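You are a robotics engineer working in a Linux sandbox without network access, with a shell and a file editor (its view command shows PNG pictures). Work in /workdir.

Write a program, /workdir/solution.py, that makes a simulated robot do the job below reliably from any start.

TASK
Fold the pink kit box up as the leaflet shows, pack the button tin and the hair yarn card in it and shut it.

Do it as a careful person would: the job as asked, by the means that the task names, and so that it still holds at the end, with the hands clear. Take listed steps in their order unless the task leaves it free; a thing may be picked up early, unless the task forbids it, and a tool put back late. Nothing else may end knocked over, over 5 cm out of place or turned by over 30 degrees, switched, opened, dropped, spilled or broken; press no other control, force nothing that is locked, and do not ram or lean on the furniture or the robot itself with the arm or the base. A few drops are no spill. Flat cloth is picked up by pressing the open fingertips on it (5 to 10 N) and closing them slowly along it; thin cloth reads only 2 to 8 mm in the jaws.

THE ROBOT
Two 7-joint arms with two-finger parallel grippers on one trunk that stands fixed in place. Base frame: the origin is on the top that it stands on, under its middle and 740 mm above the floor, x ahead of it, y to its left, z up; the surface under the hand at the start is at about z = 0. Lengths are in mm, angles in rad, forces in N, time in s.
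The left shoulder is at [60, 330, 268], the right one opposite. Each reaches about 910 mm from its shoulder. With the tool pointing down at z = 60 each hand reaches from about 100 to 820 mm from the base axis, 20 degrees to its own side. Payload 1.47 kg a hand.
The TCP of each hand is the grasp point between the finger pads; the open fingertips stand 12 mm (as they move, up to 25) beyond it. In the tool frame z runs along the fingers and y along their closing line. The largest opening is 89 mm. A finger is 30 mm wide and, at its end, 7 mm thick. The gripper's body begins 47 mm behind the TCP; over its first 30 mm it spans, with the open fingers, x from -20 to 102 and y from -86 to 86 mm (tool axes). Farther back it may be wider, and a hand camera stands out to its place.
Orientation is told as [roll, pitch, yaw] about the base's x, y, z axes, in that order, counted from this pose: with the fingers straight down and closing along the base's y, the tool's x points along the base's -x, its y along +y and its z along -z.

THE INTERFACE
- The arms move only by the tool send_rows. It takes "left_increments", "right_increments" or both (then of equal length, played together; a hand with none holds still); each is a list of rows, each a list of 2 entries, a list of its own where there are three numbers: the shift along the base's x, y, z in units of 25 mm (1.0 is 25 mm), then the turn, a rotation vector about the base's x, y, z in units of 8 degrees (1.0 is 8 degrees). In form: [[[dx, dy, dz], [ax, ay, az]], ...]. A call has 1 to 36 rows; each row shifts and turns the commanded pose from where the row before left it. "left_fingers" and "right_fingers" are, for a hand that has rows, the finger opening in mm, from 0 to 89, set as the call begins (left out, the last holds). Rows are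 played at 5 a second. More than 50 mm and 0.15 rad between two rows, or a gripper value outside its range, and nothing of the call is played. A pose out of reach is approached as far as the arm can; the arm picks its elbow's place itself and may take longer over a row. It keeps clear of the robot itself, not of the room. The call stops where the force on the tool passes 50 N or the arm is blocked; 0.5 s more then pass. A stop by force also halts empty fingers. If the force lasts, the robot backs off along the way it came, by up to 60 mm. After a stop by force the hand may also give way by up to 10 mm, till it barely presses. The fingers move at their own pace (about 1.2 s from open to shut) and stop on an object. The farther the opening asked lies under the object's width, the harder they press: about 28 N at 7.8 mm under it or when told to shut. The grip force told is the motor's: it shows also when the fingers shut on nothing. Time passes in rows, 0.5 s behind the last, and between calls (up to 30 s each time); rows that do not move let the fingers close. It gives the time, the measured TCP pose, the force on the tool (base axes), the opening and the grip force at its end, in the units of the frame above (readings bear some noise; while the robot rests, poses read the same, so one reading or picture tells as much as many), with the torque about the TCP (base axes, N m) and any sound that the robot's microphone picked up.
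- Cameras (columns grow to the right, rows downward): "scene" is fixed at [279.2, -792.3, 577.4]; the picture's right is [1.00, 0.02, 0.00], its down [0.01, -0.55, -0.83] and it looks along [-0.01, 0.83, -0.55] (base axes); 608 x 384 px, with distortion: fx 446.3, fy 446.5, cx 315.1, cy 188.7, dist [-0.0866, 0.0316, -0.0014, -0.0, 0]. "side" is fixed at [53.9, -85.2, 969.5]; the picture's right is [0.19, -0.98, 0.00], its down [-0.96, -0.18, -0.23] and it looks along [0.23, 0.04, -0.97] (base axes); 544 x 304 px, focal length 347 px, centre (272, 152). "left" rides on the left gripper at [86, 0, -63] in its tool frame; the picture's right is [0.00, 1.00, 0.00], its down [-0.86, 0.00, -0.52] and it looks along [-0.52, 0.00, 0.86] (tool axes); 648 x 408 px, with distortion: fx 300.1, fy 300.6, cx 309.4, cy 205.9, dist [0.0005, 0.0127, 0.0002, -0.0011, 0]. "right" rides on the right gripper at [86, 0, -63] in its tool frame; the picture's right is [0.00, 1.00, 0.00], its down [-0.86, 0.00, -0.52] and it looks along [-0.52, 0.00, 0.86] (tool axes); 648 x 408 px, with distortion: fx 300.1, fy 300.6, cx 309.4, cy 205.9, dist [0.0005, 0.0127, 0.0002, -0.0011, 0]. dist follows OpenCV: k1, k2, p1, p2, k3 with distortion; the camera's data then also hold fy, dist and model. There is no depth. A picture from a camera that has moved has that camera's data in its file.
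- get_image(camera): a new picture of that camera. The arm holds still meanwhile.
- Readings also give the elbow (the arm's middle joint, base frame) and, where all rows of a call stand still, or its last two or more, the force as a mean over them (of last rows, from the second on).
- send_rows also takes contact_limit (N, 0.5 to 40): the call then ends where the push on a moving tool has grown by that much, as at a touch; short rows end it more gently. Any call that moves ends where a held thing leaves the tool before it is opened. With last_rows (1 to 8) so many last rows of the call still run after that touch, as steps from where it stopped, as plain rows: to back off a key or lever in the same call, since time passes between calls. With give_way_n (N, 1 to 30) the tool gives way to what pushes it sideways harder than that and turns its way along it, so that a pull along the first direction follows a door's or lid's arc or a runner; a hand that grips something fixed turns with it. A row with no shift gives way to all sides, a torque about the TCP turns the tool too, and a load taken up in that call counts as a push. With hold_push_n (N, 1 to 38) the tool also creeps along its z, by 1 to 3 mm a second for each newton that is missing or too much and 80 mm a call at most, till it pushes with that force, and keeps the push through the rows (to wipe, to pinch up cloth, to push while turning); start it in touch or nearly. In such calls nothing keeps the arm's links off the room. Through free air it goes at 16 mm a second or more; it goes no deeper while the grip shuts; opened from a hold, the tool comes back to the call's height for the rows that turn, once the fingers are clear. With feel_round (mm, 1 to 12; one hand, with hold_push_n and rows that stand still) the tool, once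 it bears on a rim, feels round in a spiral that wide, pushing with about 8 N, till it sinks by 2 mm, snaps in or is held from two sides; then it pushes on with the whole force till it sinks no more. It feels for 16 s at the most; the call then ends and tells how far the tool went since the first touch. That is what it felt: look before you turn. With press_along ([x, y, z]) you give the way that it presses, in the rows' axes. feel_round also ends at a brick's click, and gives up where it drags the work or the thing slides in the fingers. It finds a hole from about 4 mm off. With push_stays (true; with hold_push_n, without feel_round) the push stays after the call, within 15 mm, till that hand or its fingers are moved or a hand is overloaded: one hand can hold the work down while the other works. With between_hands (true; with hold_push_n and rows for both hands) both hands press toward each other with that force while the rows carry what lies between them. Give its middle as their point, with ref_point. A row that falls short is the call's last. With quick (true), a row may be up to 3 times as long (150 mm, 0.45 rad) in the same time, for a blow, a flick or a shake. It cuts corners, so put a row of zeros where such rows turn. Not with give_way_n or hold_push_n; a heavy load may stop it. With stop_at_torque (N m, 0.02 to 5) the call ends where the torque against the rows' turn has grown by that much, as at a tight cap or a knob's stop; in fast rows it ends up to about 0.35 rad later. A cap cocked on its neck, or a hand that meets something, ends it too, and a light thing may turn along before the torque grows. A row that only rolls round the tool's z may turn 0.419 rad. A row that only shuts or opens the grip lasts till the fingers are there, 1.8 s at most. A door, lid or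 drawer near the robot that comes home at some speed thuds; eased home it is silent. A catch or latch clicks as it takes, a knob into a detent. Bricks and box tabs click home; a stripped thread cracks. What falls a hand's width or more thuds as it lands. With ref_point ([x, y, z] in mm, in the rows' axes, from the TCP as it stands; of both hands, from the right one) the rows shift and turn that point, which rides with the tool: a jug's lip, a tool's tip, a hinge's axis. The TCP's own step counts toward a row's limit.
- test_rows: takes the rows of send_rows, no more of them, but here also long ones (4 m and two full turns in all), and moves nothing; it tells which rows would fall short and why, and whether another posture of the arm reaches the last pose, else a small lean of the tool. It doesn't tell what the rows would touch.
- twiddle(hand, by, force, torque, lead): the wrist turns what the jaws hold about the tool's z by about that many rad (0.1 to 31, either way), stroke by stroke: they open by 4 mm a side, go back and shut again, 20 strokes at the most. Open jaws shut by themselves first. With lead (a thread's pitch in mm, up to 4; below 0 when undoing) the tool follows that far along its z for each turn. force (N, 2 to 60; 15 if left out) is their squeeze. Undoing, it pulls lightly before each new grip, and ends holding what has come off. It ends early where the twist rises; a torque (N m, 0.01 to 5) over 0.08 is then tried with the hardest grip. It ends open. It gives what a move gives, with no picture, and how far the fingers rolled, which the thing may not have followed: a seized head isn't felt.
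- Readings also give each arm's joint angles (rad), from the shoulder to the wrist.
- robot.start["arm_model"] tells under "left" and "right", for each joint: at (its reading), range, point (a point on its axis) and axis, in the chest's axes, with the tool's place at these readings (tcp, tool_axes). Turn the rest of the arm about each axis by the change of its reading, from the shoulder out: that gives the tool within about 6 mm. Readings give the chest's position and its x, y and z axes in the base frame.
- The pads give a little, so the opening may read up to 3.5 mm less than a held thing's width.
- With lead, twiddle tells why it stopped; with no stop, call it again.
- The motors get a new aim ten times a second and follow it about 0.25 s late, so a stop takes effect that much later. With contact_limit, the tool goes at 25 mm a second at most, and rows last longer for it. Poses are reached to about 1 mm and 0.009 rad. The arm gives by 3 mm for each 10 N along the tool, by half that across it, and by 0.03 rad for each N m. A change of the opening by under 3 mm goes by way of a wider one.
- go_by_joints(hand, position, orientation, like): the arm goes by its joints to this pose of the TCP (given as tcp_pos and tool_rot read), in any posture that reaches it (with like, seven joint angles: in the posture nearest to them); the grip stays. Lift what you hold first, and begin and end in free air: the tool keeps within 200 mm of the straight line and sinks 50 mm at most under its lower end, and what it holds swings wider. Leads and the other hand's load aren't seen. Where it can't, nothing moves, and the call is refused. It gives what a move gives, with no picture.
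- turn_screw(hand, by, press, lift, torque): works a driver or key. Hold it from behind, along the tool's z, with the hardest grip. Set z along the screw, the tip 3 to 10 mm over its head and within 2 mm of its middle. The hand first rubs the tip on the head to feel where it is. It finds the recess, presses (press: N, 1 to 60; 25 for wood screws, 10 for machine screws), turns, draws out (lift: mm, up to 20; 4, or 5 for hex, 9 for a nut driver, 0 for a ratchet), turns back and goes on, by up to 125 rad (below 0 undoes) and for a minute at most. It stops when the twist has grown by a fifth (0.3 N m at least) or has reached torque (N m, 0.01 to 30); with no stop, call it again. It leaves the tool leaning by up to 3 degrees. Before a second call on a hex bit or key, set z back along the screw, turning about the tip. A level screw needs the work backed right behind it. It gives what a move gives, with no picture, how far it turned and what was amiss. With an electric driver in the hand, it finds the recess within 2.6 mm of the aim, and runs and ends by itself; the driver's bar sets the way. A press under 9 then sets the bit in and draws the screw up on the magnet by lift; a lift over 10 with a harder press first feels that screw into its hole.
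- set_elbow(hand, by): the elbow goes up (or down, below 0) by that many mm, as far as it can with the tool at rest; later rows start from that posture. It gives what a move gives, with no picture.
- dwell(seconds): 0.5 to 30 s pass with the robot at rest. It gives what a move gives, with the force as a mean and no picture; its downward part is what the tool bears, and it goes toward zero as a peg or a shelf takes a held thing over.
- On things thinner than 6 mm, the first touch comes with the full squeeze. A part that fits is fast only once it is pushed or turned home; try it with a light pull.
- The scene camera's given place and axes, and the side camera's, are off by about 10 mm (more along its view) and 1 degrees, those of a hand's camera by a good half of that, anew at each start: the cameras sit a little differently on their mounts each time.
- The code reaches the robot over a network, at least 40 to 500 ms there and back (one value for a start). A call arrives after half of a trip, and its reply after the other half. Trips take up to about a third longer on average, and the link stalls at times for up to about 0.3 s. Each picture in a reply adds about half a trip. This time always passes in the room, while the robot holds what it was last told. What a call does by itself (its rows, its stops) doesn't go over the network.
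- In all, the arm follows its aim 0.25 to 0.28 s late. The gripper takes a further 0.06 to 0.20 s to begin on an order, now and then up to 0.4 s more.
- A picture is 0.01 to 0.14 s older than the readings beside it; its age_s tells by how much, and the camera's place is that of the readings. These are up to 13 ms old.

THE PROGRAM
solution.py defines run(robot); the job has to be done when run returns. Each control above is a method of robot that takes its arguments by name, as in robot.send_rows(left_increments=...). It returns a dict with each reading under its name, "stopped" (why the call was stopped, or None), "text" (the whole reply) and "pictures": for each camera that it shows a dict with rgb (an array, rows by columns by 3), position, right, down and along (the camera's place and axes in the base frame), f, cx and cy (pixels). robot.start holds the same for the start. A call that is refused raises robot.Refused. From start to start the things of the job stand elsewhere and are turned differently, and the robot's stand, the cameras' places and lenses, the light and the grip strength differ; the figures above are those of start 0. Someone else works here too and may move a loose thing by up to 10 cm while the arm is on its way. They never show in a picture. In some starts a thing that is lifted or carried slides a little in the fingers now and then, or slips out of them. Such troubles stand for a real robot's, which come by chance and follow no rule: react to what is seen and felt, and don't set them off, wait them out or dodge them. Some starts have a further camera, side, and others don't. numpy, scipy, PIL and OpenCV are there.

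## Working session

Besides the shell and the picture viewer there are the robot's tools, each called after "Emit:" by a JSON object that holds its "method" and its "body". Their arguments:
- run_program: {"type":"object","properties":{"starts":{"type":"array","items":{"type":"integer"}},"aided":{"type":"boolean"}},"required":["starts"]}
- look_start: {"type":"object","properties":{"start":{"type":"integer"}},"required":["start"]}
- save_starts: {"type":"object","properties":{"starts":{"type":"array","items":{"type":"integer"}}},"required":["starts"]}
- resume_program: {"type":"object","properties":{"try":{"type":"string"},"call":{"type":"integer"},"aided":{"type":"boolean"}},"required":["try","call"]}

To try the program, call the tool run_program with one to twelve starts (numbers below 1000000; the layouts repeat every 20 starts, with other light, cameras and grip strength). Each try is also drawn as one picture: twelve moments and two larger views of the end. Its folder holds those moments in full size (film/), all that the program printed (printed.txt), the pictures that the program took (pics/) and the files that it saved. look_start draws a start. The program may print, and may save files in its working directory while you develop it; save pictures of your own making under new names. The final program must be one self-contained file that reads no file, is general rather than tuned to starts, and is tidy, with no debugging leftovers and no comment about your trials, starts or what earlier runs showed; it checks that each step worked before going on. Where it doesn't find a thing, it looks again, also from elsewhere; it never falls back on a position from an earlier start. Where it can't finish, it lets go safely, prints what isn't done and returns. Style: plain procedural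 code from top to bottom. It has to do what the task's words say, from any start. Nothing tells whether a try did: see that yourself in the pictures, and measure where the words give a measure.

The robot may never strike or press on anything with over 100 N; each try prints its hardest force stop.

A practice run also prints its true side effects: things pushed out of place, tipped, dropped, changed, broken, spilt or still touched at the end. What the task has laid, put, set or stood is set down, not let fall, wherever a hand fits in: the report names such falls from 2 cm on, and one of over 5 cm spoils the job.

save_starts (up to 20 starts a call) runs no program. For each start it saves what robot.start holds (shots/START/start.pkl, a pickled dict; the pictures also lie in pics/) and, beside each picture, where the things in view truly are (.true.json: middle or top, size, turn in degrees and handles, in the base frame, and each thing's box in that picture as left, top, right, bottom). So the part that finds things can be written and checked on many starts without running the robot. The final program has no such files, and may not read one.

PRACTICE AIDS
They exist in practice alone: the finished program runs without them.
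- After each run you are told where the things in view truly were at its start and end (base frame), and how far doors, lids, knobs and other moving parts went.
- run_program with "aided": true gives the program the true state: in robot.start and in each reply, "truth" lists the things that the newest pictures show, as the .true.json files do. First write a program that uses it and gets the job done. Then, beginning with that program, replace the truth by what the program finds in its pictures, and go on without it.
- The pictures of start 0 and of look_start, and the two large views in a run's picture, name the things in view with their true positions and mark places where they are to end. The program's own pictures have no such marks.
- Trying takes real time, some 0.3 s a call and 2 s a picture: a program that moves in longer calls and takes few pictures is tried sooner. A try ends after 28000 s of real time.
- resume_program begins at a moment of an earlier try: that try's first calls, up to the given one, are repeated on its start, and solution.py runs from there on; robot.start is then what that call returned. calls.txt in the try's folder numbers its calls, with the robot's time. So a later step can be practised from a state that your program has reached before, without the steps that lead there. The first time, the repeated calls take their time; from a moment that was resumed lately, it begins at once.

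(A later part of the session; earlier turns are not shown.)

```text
Stopped: the button tin is not in the box. Not done: pack the tin and the yarn card, shut the lid.

start 46: the program ran to its end; ended at 1382 s after 657 calls; force stops 0; side effects: none; picture: runs/056_start46/film.png
truly, at the start (base frame, mm): pink kit box middle [256.0, 39.0, 2.0], turned 137.0 degrees; button tin middle [434.0, 7.0, 10.0], turned -99.0 degrees; pink kit box inside top [255.0, 38.0, 3.0], turned 137.0 degrees; hair yarn card middle [344.0, -187.0, 10.0], turned -75.0 degrees; kit box leaflet middle [607.0, -152.0, 133.0], turned -99.0 degrees; pink kit box inner wall middle [361.0, 152.0, 2.0], turned to 0.0 degrees (shut 90.0, open 0.0); pink kit box wall top middle [343.0, 132.0, 2.0], turned to -0.0 degrees (shut 90.0, open 0.0); thumb nut middle [370.0, 255.0, 8.0], turned -99.0 degrees; pink kit box left front ear middle [399.0, 46.0, 2.0], turned to -0.0 degrees (shut 90.0, open 0.0); pink kit box front wall middle [324.0, 113.0, 2.0], turned to -0.0 degrees (shut 90.0, open 0.0); white mast rod middle [428.0, 337.0, 53.0], turned -99.0 degrees; thick mast rod middle [374.0, 345.0, 54.0], turned -99.0 degrees; pink kit box left back ear middle [262.0, -102.0, 2.0], turned to 0.0 degrees (shut 90.0, open 0.0); pink kit box left side middle [330.0, -29.0, 2.0], turned to -0.0 degrees (shut 90.0, open 0.0); pink kit box right front ear middle [252.0, 182.0, 2.0], turned to -0.0 degrees (shut 90.0, open 0.0); thread guide ring middle [244.0, 260.0, 6.0], turned -99.0 degrees
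truly, at the end (base frame, mm): pink kit box middle [340.0, -37.0, 2.0], turned -171.0 degrees; button tin middle [306.0, -45.0, 13.0], turned -89.0 degrees; pink kit box inside top [341.0, -38.0, 3.0], turned -171.0 degrees; hair yarn card middle [362.0, -38.0, 13.0], turned -81.0 degrees; thumb nut middle [370.0, 255.0, 8.0], turned -99.0 degrees; pin block middle [329.0, 352.0, 10.0], turned -99.0 degrees; pink kit box left front ear middle [376.0, 43.0, 25.0], turned to 89.6 degrees (shut 90.0, open 0.0); pink kit box wall top middle [329.0, 36.0, 49.0], turned to 87.8 degrees (shut 90.0, open 0.0); pink kit box front wall middle [328.0, 39.0, 25.0], turned to 89.4 degrees (shut 90.0, open 0.0); thread stand leaflet middle [685.0, 455.0, 133.0], turned -99.0 degrees; pink kit box inner wall middle [329.0, 32.0, 26.0], turned to 91.3 degrees (shut 90.0, open 0.0); pink kit box lid flap middle [330.0, 28.0, 27.0], turned to 86.0 degrees (shut 90.0, open 0.0); thread guide ring middle [244.0, 260.0, 6.0], turned -99.0 degrees; kit box leaflet middle [607.0, -152.0, 133.0], turned -99.0 degrees; pink kit box left side middle [416.0, -25.0, 25.0], turned to 89.5 degrees (shut 90.0, open 0.0); pink kit box left lid wing middle [413.0, -30.0, 29.0], turned to 87.7 degrees (shut 90.0, open 0.0)
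truly, parts that move: pink kit box inner wall turns from 90 (shut) to 0 (open) degrees: 0 at the start, 0 to 128.3 on the way, 91.3 at the end; pink kit box wall top turns from 90 (shut) to 0 (open) degrees: -0 at the start, -1 to 89.4 on the way, 87.8 at the end; pink kit box left front ear turns from 90 (shut) to 0 (open) degrees: -0 at the start, -70.9 to 158.1 on the way, 89.6 at the end; pink kit box front wall turns from 90 (shut) to 0 (open) degrees: -0 at the start, -0.1 to 90.7 on the way, 89.4 at the end; pink kit box left back ear turns from 90 (shut) to 0 (open) degrees: 0 at the start, -70.8 to 161.3 on the way, 89.4 at the end; pink kit box left side turns from 90 (shut) to 0 (open) degrees: -0 at the start, -0 to 158.5 on the way, 89.5 at the end; pink kit box right front ear turns from 90 (shut) to 0 (open) degrees: -0 at the start, -72.6 to 158.9 on the way, 89.6 at the end; pink kit box left lid wing turns from 90 (shut) to 0 (open) degrees: 0 at the start, 0 to 153.9 on the way, 87.7 at the end
Setback: the left hand was stopped: stopped in row 7 (left hand): the force on the tool changed by as much as was asked; the commanded pose now lies on the row's line, as far along as the tool got
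The box is folded, packed and shut.

start 47: the program ran to its end; ended at 1316 s after 649 calls; force stops 0; side effects: none; picture: runs/056_start47/film.png
truly, at the start (base frame, mm): pink kit box middle [283.0, -113.0, 2.0], turned 166.0 degrees; button tin middle [521.0, 6.0, 10.0], turned 100.0 degrees; pink kit box inside top [283.0, -114.0, 3.0], turned 166.0 degrees; hair yarn card middle [473.0, -210.0, 10.0], turned -64.0 degrees; thumb nut middle [440.0, 184.0, 8.0], turned -99.0 degrees; pink kit box left front ear middle [406.0, -38.0, 2.0], turned to -0.0 degrees (shut 90.0, open 0.0); pink kit box inner wall middle [322.0, 36.0, 2.0], turned to 0.0 degrees (shut 90.0, open 0.0); pink kit box wall top middle [315.0, 11.0, 2.0], turned to -0.0 degrees (shut 90.0, open 0.0); white mast rod middle [499.0, 266.0, 53.0], turned -99.0 degrees; thick mast rod middle [445.0, 275.0, 54.0], turned -99.0 degrees; pink kit box front wall middle [308.0, -15.0, 2.0], turned to -0.0 degrees (shut 90.0, open 0.0); kit box leaflet middle [678.0, -223.0, 133.0], turned -99.0 degrees; thread guide ring middle [315.0, 189.0, 6.0], turned -99.0 degrees; spool pin middle [390.0, 283.0, 40.0], turned -99.0 degrees; pink kit box left side middle [380.0, -137.0, 2.0], turned to -0.0 degrees (shut 90.0, open 0.0); pink kit box left back ear middle [355.0, -234.0, 2.0], turned to 0.0 degrees (shut 90.0, open 0.0)
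truly, at the end (base frame, mm): pink kit box middle [340.0, -36.0, 2.0], turned -171.0 degrees; button tin middle [310.0, -43.0, 13.0], turned 109.0 degrees; pink kit box inside top [340.0, -37.0, 3.0], turned -171.0 degrees; hair yarn card middle [362.0, -40.0, 13.0], turned 99.0 degrees; thick mast rod middle [445.0, 275.0, 54.0], turned -99.0 degrees; white mast rod middle [499.0, 266.0, 53.0], turned -99.0 degrees; spool pin middle [390.0, 283.0, 40.0], turned -99.0 degrees; thumb nut middle [440.0, 184.0, 8.0], turned -99.0 degrees; spool pin middle [346.0, 290.0, 40.0], turned -99.0 degrees; pin block middle [400.0, 282.0, 10.0], turned -99.0 degrees; spool pin middle [301.0, 297.0, 40.0], turned -99.0 degrees; thread guide ring middle [315.0, 189.0, 6.0], turned -99.0 degrees; pink kit box left front ear middle [375.0, 44.0, 25.0], turned to 89.6 degrees (shut 90.0, open 0.0); thread stand base middle [395.0, 439.0, 14.0], turned -99.0 degrees; pink kit box wall top middle [328.0, 37.0, 49.0], turned to 88.2 degrees (shut 90.0, open 0.0); kit box leaflet middle [678.0, -223.0, 133.0], turned -99.0 degrees
truly, parts that move: pink kit box left front ear turns from 90 (shut) to 0 (open) degrees: -0 at the start, -74.2 to 159.1 on the way, 89.6 at the end; pink kit box inner wall turns from 90 (shut) to 0 (open) degrees: 0 at the start, 0 to 129.3 on the way, 91 at the end; pink kit box wall top turns from 90 (shut) to 0 (open) degrees: -0 at the start, -0.9 to 89.6 on the way, 88.2 at the end; pink kit box front wall turns from 90 (shut) to 0 (open) degrees: -0 at the start, -0.1 to 90.7 on the way, 89.4 at the end; pink kit box left side turns from 90 (shut) to 0 (open) degrees: -0 at the start, -0 to 159.7 on the way, 89.5 at the end; pink kit box left back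 ear turns from 90 (shut) to 0 (open) degrees: 0 at the start, -74.2 to 160 on the way, 89.4 at the end; pink kit box left lid wing turns from 90 (shut) to 0 (open) degrees: 0 at the start, 0 to 155.3 on the way, 87.7 at the end; pink kit box right front ear turns from 90 (shut) to 0 (open) degrees: -0 at the start, -74.4 to 161.3 on the way, 89.6 at the end
The box is folded, packed and shut.

start 48: the program ran to its end; ended at 1454 s after 636 calls; force stops 0; side effects: none; picture: runs/056_start48/film.png
truly, at the start (base frame, mm): pink kit box middle [289.0, 3.0, 2.0], turned -177.0 degrees; button tin middle [488.0, 99.0, 10.0], turned 29.0 degrees; pink kit box inside top [289.0, 1.0, 3.0], turned -177.0 degrees; hair yarn card middle [484.0, -70.0, 10.0], turned -103.0 degrees; pink kit box left front ear middle [382.0, 111.0, 2.0], turned to -0.0 degrees (shut 90.0, open 0.0); thumb nut middle [440.0, 255.0, 8.0], turned -99.0 degrees; pink kit box left lid wing middle [390.0, -189.0, 2.0], turned to 0.0 degrees (shut 90.0, open 0.0); kit box leaflet middle [678.0, -152.0, 133.0], turned -99.0 degrees; thick mast rod middle [445.0, 345.0, 54.0], turned -99.0 degrees; pink kit box left back ear middle [394.0, -90.0, 2.0], turned to 0.0 degrees (shut 90.0, open 0.0); white mast rod middle [499.0, 337.0, 53.0], turned -99.0 degrees; thread guide ring middle [315.0, 260.0, 6.0], turned -99.0 degrees; spool pin middle [390.0, 354.0, 40.0], turned -99.0 degrees; pink kit box inner wall middle [279.0, 156.0, 2.0], turned to 0.0 degrees (shut 90.0, open 0.0); pink kit box left side middle [389.0, 9.0, 2.0], turned to -0.0 degrees (shut 90.0, open 0.0); pink kit box wall top middle [281.0, 130.0, 2.0], turned to -0.0 degrees (shut 90.0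, open 0.0)
truly, at the end (base frame, mm): pink kit box middle [338.0, -36.0, 2.0], turned -171.0 degrees; button tin middle [304.0, -41.0, 13.0], turned 37.0 degrees; pink kit box inside top [338.0, -37.0, 3.0], turned -171.0 degrees; hair yarn card middle [360.0, -29.0, 13.0], turned -81.0 degrees; white mast rod middle [499.0, 337.0, 53.0], turned -99.0 degrees; thick mast rod middle [445.0, 345.0, 54.0], turned -99.0 degrees; thumb nut middle [440.0, 255.0, 8.0], turned -99.0 degrees; spool pin middle [390.0, 354.0, 40.0], turned -99.0 degrees; spool pin middle [346.0, 361.0, 40.0], turned -99.0 degrees; pin block middle [400.0, 352.0, 10.0], turned -99.0 degrees; thread guide ring middle [315.0, 260.0, 6.0], turned -99.0 degrees; spool pin middle [301.0, 368.0, 40.0], turned -99.0 degrees; pink kit box left front ear middle [373.0, 44.0, 25.0], turned to 89.6 degrees (shut 90.0, open 0.0); pink kit box wall top middle [326.0, 37.0, 49.0], turned to 90.3 degrees (shut 90.0, open 0.0); pink kit box front wall middle [326.0, 40.0, 25.0], turned to 89.4 degrees (shut 90.0, open 0.0); pink kit box inner wall middle [327.0, 33.0, 25.0], turned to 88.8 degrees (shut 90.0, open 0.0)
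truly, parts that move: pink kit box left front ear turns from 90 (shut) to 0 (open) degrees: -0 at the start, -73.7 to 161 on the way, 89.6 at the end; pink kit box left lid wing turns from 90 (shut) to 0 (open) degrees: 0 at the start, 0 to 155.4 on the way, 88.3 at the end; pink kit box left back ear turns from 90 (shut) to 0 (open) degrees: 0 at the start, -73.7 to 159.6 on the way, 89.4 at the end; pink kit box inner wall turns from 90 (shut) to 0 (open) degrees: 0 at the start, 0 to 134.9 on the way, 88.8 at the end; pink kit box left side turns from 90 (shut) to 0 (open) degrees: -0 at the start, -0 to 159.1 on the way, 90.1 at the end; pink kit box wall top turns from 90 (shut) to 0 (open) degrees: -0 at the start, -1 to 91.8 on the way, 90.3 at the end; pink kit box lid turns from 90 (shut) to 0 (open) degrees: 0 at the start, -0.8 to 94.3 on the way, 94 at the end; pink kit box front wall turns from 90 (shut) to 0 (open) degrees: -0 at the start, -0.1 to 90.7 on the way, 89.4 at the end
The box is folded, packed and shut.

start 49: the program ran to its end; ended at 1393 s after 657 calls; force stops 0; side effects: none; picture: runs/056_start49/film.png
truly, at the start (base frame, mm): pink kit box middle [330.0, 5.0, 2.0], turned 153.0 degrees; button tin middle [525.0, 47.0, 10.0], turned 41.0 degrees; pink kit box inside top [329.0, 4.0, 3.0], turned 153.0 degrees; hair yarn card middle [482.0, -102.0, 10.0], turned -108.0 degrees; thumb nut middle [440.0, 255.0, 8.0], turned -99.0 degrees; pink kit box inner wall middle [400.0, 142.0, 2.0], turned to 0.0 degrees (shut 90.0, open 0.0); pink kit box wall top middle [388.0, 118.0, 2.0], turned to -0.0 degrees (shut 90.0, open 0.0); thick mast rod middle [445.0, 345.0, 54.0], turned -99.0 degrees;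 white mast rod middle [499.0, 337.0, 53.0], turned -99.0 degrees; pink kit box front wall middle [375.0, 94.0, 2.0], turned to -0.0 degrees (shut 90.0, open 0.0); spool pin middle [390.0, 354.0, 40.0], turned -99.0 degrees; thread guide ring middle [315.0, 260.0, 6.0], turned -99.0 degrees; pink kit box left front ear middle [466.0, 51.0, 2.0], turned to -0.0 degrees (shut 90.0, open 0.0); pink kit box right front ear middle [287.0, 142.0, 2.0], turned to -0.0 degrees (shut 90.0, open 0.0); spool pin middle [346.0, 361.0, 40.0], turned -99.0 degrees; pin block middle [400.0, 352.0, 10.0], turned -99.0 degrees
truly, at the end (base frame, mm): pink kit box middle [338.0, -38.0, 2.0], turned -171.0 degrees; button tin middle [308.0, -45.0, 13.0], turned 51.0 degrees; pink kit box inside top [338.0, -40.0, 3.0], turned -171.0 degrees; hair yarn card middle [360.0, -38.0, 13.0], turned -81.0 degrees; white mast rod middle [499.0, 337.0, 53.0], turned -99.0 degrees; thick mast rod middle [445.0, 345.0, 54.0], turned -99.0 degrees; thumb nut middle [440.0, 255.0, 8.0], turned -99.0 degrees; spool pin middle [390.0, 354.0, 40.0], turned -99.0 degrees; spool pin middle [346.0, 361.0, 40.0], turned -99.0 degrees; pin block middle [400.0, 352.0, 10.0], turned -99.0 degrees; thread guide ring middle [315.0, 260.0, 6.0], turned -99.0 degrees; spool pin middle [301.0, 368.0, 40.0], turned -99.0 degrees; pink kit box left front ear middle [373.0, 41.0, 25.0], turned to 89.6 degrees (shut 90.0, open 0.0); pink kit box wall top middle [327.0, 34.0, 49.0], turned to 89.1 degrees (shut 90.0, open 0.0); pink kit box front wall middle [326.0, 37.0, 25.0], turned to 89.4 degrees (shut 90.0, open 0.0); pink kit box inner wall middle [327.0, 30.0, 25.0], turned to 90.0 degrees (shut 90.0, open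 0.0)
truly, parts that move: pink kit box inner wall turns from 90 (shut) to 0 (open) degrees: 0 at the start, 0 to 110.8 on the way, 90 at the end; pink kit box wall top turns from 90 (shut) to 0 (open) degrees: -0 at the start, -0.9 to 90.2 on the way, 89.1 at the end; pink kit box front wall turns from 90 (shut) to 0 (open) degrees: -0 at the start, -0.1 to 90.7 on the way, 89.4 at the end; pink kit box left front ear turns from 90 (shut) to 0 (open) degrees: -0 at the start, -72.2 to 159.9 on the way, 89.6 at the end; pink kit box right front ear turns from 90 (shut) to 0 (open) degrees: -0 at the start, -73.4 to 160.2 on the way, 89.6 at the end; pink kit box left lid wing turns from 90 (shut) to 0 (open) degrees: 0 at the start, 0 to 155.7 on the way, 87.7 at the end; pink kit box left back ear turns from 90 (shut) to 0 (open) degrees: 0 at the start, -72.2 to 160.4 on the way, 89.4 at the end; pink kit box right side turns from 90 (shut) to 0 (open) degrees: -0 at the start, -0 to 159.3 on the way, 89.6 at the end
The box is folded, packed and shut.

start 50: the program ran to its end; ended at 1489 s after 665 calls; force stops 0; side effects: none; picture: runs/056_start50/film.png
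truly, at the start (base frame, mm): pink kit box middle [185.0, -101.0, 2.0], turned -170.0 degrees; button tin middle [390.0, 6.0, 10.0], turned -73.0 degrees; pink kit box inside top [185.0, -103.0, 3.0], turned -170.0 degrees; hair yarn card middle [396.0, -154.0, 10.0], turned -131.0 degrees; kit box leaflet middle [572.0, -188.0, 133.0], turned -99.0 degrees; pink kit box left front ear middle [266.0, 17.0, 2.0], turned to -0.0 degrees (shut 90.0, open 0.0); pink kit box left side middle [284.0, -84.0, 2.0], turned to -0.0 degrees (shut 90.0, open 0.0); pink kit box left lid wing middle [308.0, -281.0, 2.0], turned to 0.0 degrees (shut 90.0, open 0.0); thumb nut middle [334.0, 220.0, 8.0], turned -99.0 degrees; pink kit box lid flap middle [234.0, -382.0, 2.0], turned to 0.0 degrees (shut 90.0, open 0.0); bead doll leaflet middle [317.0, -714.0, 133.0], turned -99.0 degrees; white mast rod middle [393.0, 301.0, 53.0], turned -99.0 degrees; pink kit box left back ear middle [301.0, -182.0, 2.0], turned to 0.0 degrees (shut 90.0, open 0.0); thick mast rod middle [339.0, 310.0, 54.0], turned -99.0 degrees; pink kit box lid middle [219.0, -293.0, 2.0], turned to 0.0 degrees (shut 90.0, open 0.0); pink kit box front wall middle [168.0, -2.0, 2.0], turned to -0.0 degrees (shut 90.0, open 0.0)
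truly, at the end (base frame, mm): pink kit box middle [339.0, -38.0, 2.0], turned -172.0 degrees; button tin middle [305.0, -47.0, 13.0], turned -64.0 degrees; pink kit box inside top [339.0, -39.0, 3.0], turned -172.0 degrees; hair yarn card middle [363.0, -40.0, 13.0], turned -82.0 degrees; white mast rod middle [393.0, 301.0, 53.0], turned -99.0 degrees; thick mast rod middle [339.0, 310.0, 54.0], turned -99.0 degrees; thumb nut middle [334.0, 220.0, 8.0], turned -99.0 degrees; thread stand leaflet middle [648.0, 418.0, 133.0], turned -99.0 degrees; spool pin middle [284.0, 319.0, 40.0], turned -99.0 degrees; pink kit box left front ear middle [376.0, 42.0, 25.0], turned to 89.6 degrees (shut 90.0, open 0.0); pin block middle [294.0, 317.0, 10.0], turned -99.0 degrees; kit box leaflet middle [572.0, -188.0, 133.0], turned -99.0 degrees; pink kit box wall top middle [329.0, 35.0, 49.0], turned to 87.8 degrees (shut 90.0, open 0.0); spool pin middle [240.0, 326.0, 40.0], turned -99.0 degrees; pink kit box front wall middle [328.0, 38.0, 25.0], turned to 89.4 degrees (shut 90.0, open 0.0); pink kit box inner wall middle [329.0, 31.0, 26.0], turned to 91.3 degrees (shut 90.0, open 0.0)
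truly, parts that move: pink kit box left front ear turns from 90 (shut) to 0 (open) degrees: -0 at the start, -71.6 to 160.6 on the way, 89.6 at the end; pink kit box left side turns from 90 (shut) to 0 (open) degrees: -0 at the start, -0 to 158.8 on the way, 89.6 at the end; pink kit box left lid wing turns from 90 (shut) to 0 (open) degrees: 0 at the start, 0 to 156.5 on the way, 88.5 at the end; pink kit box lid flap turns from 90 (shut) to 0 (open) degrees: 0 at the start, 0 to 133.1 on the way, 85.7 at the end; pink kit box left back ear turns from 90 (shut) to 0 (open) degrees: 0 at the start, -71.6 to 161.9 on the way, 89.4 at the end; pink kit box lid turns from 90 (shut) to 0 (open) degrees: 0 at the start, -0.4 to 94.2 on the way, 94 at the end; pink kit box front wall turns from 90 (shut) to 0 (open) degrees: -0 at the start, -0.1 to 90.7 on the way, 89.4 at the end; pink kit box wall top turns from 90 (shut) to 0 (open) degrees: -0 at the start, -1 to 89.5 on the way, 87.8 at the end
The box is folded, packed and shut.

start 51: the program ran to its end; ended at 1486 s after 685 calls; force stops 0; side effects: none; picture: runs/056_start51/film.png
truly, at the start (base frame, mm): pink kit box middle [302.0, -4.0, 2.0], turned 143.0 degrees; button tin middle [469.0, -29.0, 10.0], turned -99.0 degrees; pink kit box inside top [301.0, -6.0, 3.0], turned 143.0 degrees; hair yarn card middle [441.0, -148.0, 10.0], turned -84.0 degrees; pink kit box wall top middle [379.0, 97.0, 2.0], turned to -0.0 degrees (shut 90.0, open 0.0); pink kit box front wall middle [363.0, 76.0, 2.0], turned to -0.0 degrees (shut 90.0, open 0.0); pink kit box inner wall middle [395.0, 118.0, 2.0], turned to 0.0 degrees (shut 90.0, open 0.0); kit box leaflet middle [643.0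, -188.0, 133.0], turned -99.0 degrees; pink kit box left front ear middle [444.0, 17.0, 2.0], turned to -0.0 degrees (shut 90.0, open 0.0); pink kit box right front ear middle [284.0, 138.0, 2.0], turned to -0.0 degrees (shut 90.0, open 0.0); thumb nut middle [405.0, 219.0, 8.0], turned -99.0 degrees; pink kit box left side middle [382.0, -65.0, 2.0], turned to -0.0 degrees (shut 90.0, open 0.0); thick mast rod middle [409.0, 310.0, 54.0], turned -99.0 degrees; pink kit box right side middle [222.0, 56.0, 2.0], turned to -0.0 degrees (shut 90.0, open 0.0); thread guide ring middle [279.0, 224.0, 6.0], turned -99.0 degrees; white mast rod middle [464.0, 301.0, 53.0], turned -99.0 degrees
truly, at the end (base frame, mm): pink kit box middle [342.0, -37.0, 2.0], turned -171.0 degrees; button tin middle [310.0, -44.0, 13.0], turned -90.0 degrees; pink kit box inside top [342.0, -38.0, 3.0], turned -171.0 degrees; hair yarn card middle [365.0, -35.0, 13.0], turned -81.0 degrees; white mast rod middle [464.0, 301.0, 53.0], turned -99.0 degrees; thick mast rod middle [409.0, 310.0, 54.0], turned -99.0 degrees; thumb nut middle [405.0, 219.0, 8.0], turned -99.0 degrees; spool pin middle [355.0, 319.0, 40.0], turned -99.0 degrees; pin block middle [365.0, 317.0, 10.0], turned -99.0 degrees; spool pin middle [310.0, 326.0, 40.0], turned -99.0 degrees; spool pin middle [266.0, 333.0, 40.0], turned -99.0 degrees; pink kit box left front ear middle [378.0, 43.0, 25.0], turned to 89.6 degrees (shut 90.0, open 0.0); thread guide ring middle [279.0, 224.0, 6.0], turned -99.0 degrees; pink kit box wall top middle [331.0, 36.0, 49.0], turned to 88.0 degrees (shut 90.0, open 0.0); thread stand leaflet middle [719.0, 418.0, 133.0], turned -99.0 degrees; pink kit box front wall middle [330.0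, 39.0, 25.0], turned to 89.4 degrees (shut 90.0, open 0.0)
truly, parts that move: pink kit box wall top turns from 90 (shut) to 0 (open) degrees: -0 at the start, -1 to 89.6 on the way, 88 at the end; pink kit box front wall turns from 90 (shut) to 0 (open) degrees: -0 at the start, -0.2 to 90.7 on the way, 89.4 at the end; pink kit box inner wall turns from 90 (shut) to 0 (open) degrees: 0 at the start, 0 to 131.3 on the way, 91.1 at the end; pink kit box left front ear turns from 90 (shut) to 0 (open) degrees: -0 at the start, -71.9 to 160.1 on the way, 89.6 at the end; pink kit box right front ear turns from 90 (shut) to 0 (open) degrees: -0 at the start, -72.3 to 160.8 on the way, 89.6 at the end; pink kit box left side turns from 90 (shut) to 0 (open) degrees: -0 at the start, -0 to 159.1 on the way, 89.6 at the end; pink kit box right side turns from 90 (shut) to 0 (open) degrees: -0 at the start, -0 to 159 on the way, 89.6 at the end; pink kit box back wall turns from 90 (shut) to 0 (open) degrees: -0 at the start, -1.6 to 90.5 on the way, 87.4 at the end
The box is folded, packed and shut.
```

```bash
cd /workdir; ls; wc -l dev/*.py; cat mk.sh; cat last.sh; cat f.sed; ls runs | tail -20
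```

```text
__pycache__
dev
ed.py
f.sed
last.sh
layouts.py
mk.sh
montage.py
off.py
old
pics
place.py
rect.py
reg.py
runs
shots
show.py
solution.py
start0
v
   17 dev/c1.py
  216 dev/dbg.py
   29 dev/e1.py
   38 dev/e2.py
   23 dev/e3.py
   23 dev/e4.py
   32 dev/e5.py
   27 dev/e6.py
   20 dev/e7.py
   28 dev/e8.py
  213 dev/fold.py
  613 dev/job.py
  215 dev/lib.py
  112 dev/look.py
   34 dev/m1.py
    9 dev/m2.py
    9 dev/m3.py
   28 dev/m4.py
   24 dev/m5.py
   41 dev/m6.py
  227 dev/see.py
 1978 total
#!/bin/bash
# mk.sh [run stage] : dev build (optionally resuming at a stage); env STOP=n ; mk.sh final : clean build
cd /workdir
cat dev/lib.py dev/see.py dev/look.py dev/job.py > solution.py
if [ "$1" != final ]; then
  cat dev/dbg.py >> solution.py
  [ -n "$STOP" ] && echo "STOP_AFTER = $STOP" >> solution.py
  [ -n "$2" ] && python3 -c "
import pickle,glob
b=open(glob.glob('runs/$1*/stage$2.pkl')[0],'rb').read();open('solution.py','a').write('RESUME = %r\n'%b);print('resume at call',pickle.loads(b)[1])"
  [ -n "$EXTRA" ] && cat $EXTRA >> solution.py
fi
python3 -m py_compile solution.py
#!/bin/bash
# last.sh [runprefix] : summary lines of logs
p=${1:-$(ls /workdir/runs | tail -1 | cut -c1-3)}
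for d in /workdir/runs/$p*; do echo "== $(basename $d)"; grep -E "${PAT:-STAGE|FIT|SPOT|PRINT|STOP|NEAR|MOVED|POSTURE|heard|Error}" $d/log.txt | cut -c1-${W:-190}; done
s/stopped in row//; s/the force on the tool changed by as much as was asked; the/CONTACT/; s/POSTURE[-0-9. ]*z[0-9]*//; s/make_front_wall\///; s/(left hand): the held thing left the tool; the commanded pose is now the/LEFT/
053_start28
053_start30
053_start32
053_start35
053_start38
053_start7
054_start38
055_start24
056_start40
056_start41
056_start42
056_start43
056_start44
056_start45
056_start46
056_start47
056_start48
056_start49
056_start50
056_start51
```

```bash
cd /workdir; cat dev/lib.py
```

```text
"""Folds the pink kit box from its flat blank, packs the button tin and the hair yarn card, and shuts the lid.

Lengths are in mm and angles in degrees. The box frame has its origin under the middle of the base panel, +Y towards
the front wall, -Y towards the lid and +X towards the far side. A place of the box is (x, y, yaw) in the base frame.
A pose of a hand is (x, y, z, yaw, lean towards x, lean towards y) in the base frame.
"""
from contextlib import suppress
from itertools import product

import cv2
import numpy as np
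from scipy.ndimage import map_coordinates
from scipy.spatial.transform import Rotation

HANDS = ("left", "right")
DOWN = np.diag([-1.0, 1.0, -1.0])
UP = np.array([0.0, 0.0, 1.0])
ORIGIN = np.zeros(3)
MID_YAW = {"left": 145.0, "right": -145.0}
HOME = {"left": (480, 240, 265), "right": (500, -400, 320)}
EASY_JOINTS = {"left": (0.2, 0, 0, 2.1, 0, 1.1), "right": (-0.15, 0, 0, 2.1, 0, 1.1)}  # the first six, at home with the elbow up
SHOULDER = {"left": (60, 330), "right": (60, -330)}
HEEL, TOE = (-15, 0), (15, 0)  # the ends of the fingertips' edge, away from the hand's camera and towards it

S = {}  # what is known: the last reply, the hands' aims, the camera mounts, the box's place and its folds


class Setback(Exception):
    """An attempt has failed and may be made again."""


class Stuck(Exception):
    """A step cannot be finished."""


# ---------------------------------------------------------------- Frames and readings

def vec(*values):
    return np.array(values, float)


def turn(rotvec):
    return Rotation.from_rotvec(np.radians(rotvec)).as_matrix()


def rz(angle):
    return turn([0, 0, angle])


def to_base(point, box=None):
    box = S["box"] if box is None else box
    return np.asarray(point, float) @ rz(box[2]).T + vec(box[0], box[1], 0)


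def to_box(point, box=None):
    box = S["box"] if box is None else box
    return (np.asarray(point, float) - vec(box[0], box[1], 0)) @ rz(box[2])


def axes(pose):
    return turn([-pose[5], pose[4], 0]) @ rz(pose[3]) @ DOWN


def within_wrist(yaw, hand):
    return (yaw - MID_YAW[hand] + 180) % 360 - 180 + MID_YAW[hand]


def measured(hand):
    R = Rotation.from_euler("xyz", S["last"][hand + "_tool_rot"]).as_matrix()
    side = np.hypot(R[0, 2], R[1, 2])
    lean = R[:2, 2] / max(side, 1e-9) * np.degrees(np.arctan2(side, R[2, 2]))
    flat = turn([lean[1], -lean[0], 0]) @ R
    return vec(*S["last"][hand + "_tcp_pos"], within_wrist(np.degrees(np.arctan2(flat[1, 0], flat[0, 0])), hand), *lean)


def other(hand):
    return HANDS[hand == "left"]


def width(hand):
    return S["last"][hand + "_grip_width"]


def tip_length(opening):
    """How far the fingertips stand beyond the TCP; they swing on links."""
    return np.sqrt(55.0 ** 2 - (opening / 2 - 9.0) ** 2) - 29.9


def tip(hand, offset=(0, 0)):
    """Where the fingertips are, in the box frame."""
    pose = measured(hand)
    return to_box(pose[:3] + axes(pose) @ vec(*offset, tip_length(width(hand))))


def force(hand):
    """The force on a hand, in the box frame."""
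    return np.array(S["last"].get(hand + "_mean force", S["last"][hand + "_wrist_force"])) @ rz(S["box"][2])


def heading(direction, hand):
    """The yaw, in the box frame, that puts a hand's camera on the given side of its fingers."""
    return within_wrist(np.degrees(np.arctan2(-direction[1], -direction[0])) + S["box"][2], hand) - S["box"][2]


def at(point, yaw=0, lean=(0, 0), opening=0, offset=(0, 0), box=None):
    """The pose that puts the fingertips, or a point offset from them in the tool's x and y, at a point of the box frame."""
    box = S["box"] if box is None else box
    pose = vec(0, 0, 0, yaw + box[2], *(rz(box[2])[:2, :2] @ lean))
    pose[:3] = to_base(point, box) - axes(pose) @ vec(*offset, tip_length(opening))
    return pose


def shifted(pose, shift):
    return pose + vec(*(rz(S["box"][2]) @ shift), 0, 0, 0)


def polar(hinge, radius, angle, behind=0.0):
    """(Y, z) of a point on or behind a panel that is folded up by an angle from lying towards -Y."""
    a = np.radians(angle)
    return hinge[0] - radius * np.cos(a) - behind * np.sin(a), hinge[1] + radius * np.sin(a) - behind * np.cos(a)


# ---------------------------------------------------------------- Moving

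def move(hand, path, step=40, swing=8, rest=0, opening=None, may_stop=False, **options):
    """Plays straight legs through the poses, on from the hand's last aim. Tells whether it came to the end."""
    poses = [S["aim"][hand]]
    for goal in path if isinstance(path, list) else [path]:
        leg = goal - poses[-1]
        rows = max(1, int(np.ceil(max(np.linalg.norm(leg[:3]) / step, (abs(leg[3]) + np.hypot(*leg[4:])) / swing))))
        poses += list(np.linspace(poses[-1], goal, rows + 1)[1:])
    poses += poses[-1:] * rest
    if opening is not None:
        options[hand + "_fingers"] = float(opening)
    for first in range(0, len(poses) - 1, 36):
        part = poses[first:first + 37]
        options[hand + "_increments"] = [
            [((b - a)[:3] / 25).tolist(), (np.degrees(Rotation.from_matrix(axes(b) @ axes(a).T).as_rotvec()) / 8).tolist()]
            for a, b in zip(part, part[1:])]
        reply = S["last"] = S["robot"].send_rows(**options)
        S["aim"][hand] = part[-1]
        if reply["stopped"] or "short by" in reply["text"]:
            S["aim"][hand] = measured(hand)
            if not may_stop:
                raise Setback(f"the {hand} hand was stopped: {reply['stopped'] or 'out of reach'}")
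            return False
    return True


def go(hand, path, **options):
    """A move that is counted from the measured pose."""
    S["aim"][hand] = measured(hand)
    return move(hand, path, **options)


def nudge(hand, shift, step=4, rest=2, **options):
    return move(hand, shifted(S["aim"][hand], shift), step=step, rest=rest, **options)


def grip(hand, opening):
    move(hand, S["aim"][hand], opening=opening, may_stop=True)


def press(hand, newtons):
    """Sinks in small steps till the fingertips bear on what is under them."""
    for _ in range(14):
        lack = newtons - force(hand)[2]
        if lack < 0.15 * newtons:
            return
        nudge(hand, -UP * np.clip(lack * 0.22, 0.8, 3.0))
    raise Setback("nothing is felt under the fingers")


def lower(hand, pose):
    """Comes down to a pose that should be free, and stops at a touch."""
    go(hand, pose, step=5, contact_limit=8)


def let_go(hand):
    """Lowers what a hand grips till it stands, and opens the fingers."""
    if width(hand) > 1 and S["last"][hand + "_finger_force"] > 3:
        go(hand, shifted(measured(hand), -UP * tip(hand)[2]), step=4, contact_limit=4, may_stop=True)
        grip(hand, np.clip(width(hand) + 22, 45, 89))
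    elif 1 < width(hand) < 30:
        grip(hand, 45)


def rise(hand, height):
    pose = measured(hand)
    if tip(hand)[2] < height - 3:
        go(hand, shifted(pose, UP * (height - tip(hand)[2])), step=25, may_stop=True)


def go_home(hand, yaw=None):
    """Up and out to the hand's own side of the table, where it has room to turn and to bring its elbow up."""
    pose, way = measured(hand), np.sign(MID_YAW[hand])
    up = pose + vec(0, 0, max(0.0, 150 - pose[2]), 0, 0, 0)
    home, turned = (vec(*HOME[hand], way * np.clip(way * a, 35, 280), 0, 0) for a in (pose[3], pose[3] if yaw is None else yaw))
    arrived = np.linalg.norm(turned - pose) < 12 or go(hand, [up, home, turned], may_stop=True)
    easy = vec(*EASY_JOINTS[hand], EASY_JOINTS[hand][0] + np.radians(abs(turned[3]) - 180))
    amiss = abs(S["last"][hand + "_joint angles"] - easy)
    if (not arrived or amiss[2] > 0.5 or amiss[6] > 1.5) and measured(hand)[2] > 120:
        orientation = [0.0, 0.0, float(np.radians((turned[3] + 180) % 360 - 180))]
        with suppress(S["robot"].Refused):
            S["last"] = S["robot"].go_by_joints(hand=hand, position=list(HOME[hand]), orientation=orientation, like=easy.tolist())


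def hover(hand, pose, height=110, opening=0):
    """Comes to rest over a pose, with the fingertips at about the given height."""
    if abs(pose[3] - measured(hand)[3]) > 65:
        go_home(hand, pose[3])
    start, over = measured(hand), pose.copy()
    over[2] = height + 24
    start[2] = max(start[2], over[2])
    go(hand, [start, over], rest=2, opening=opening)
```

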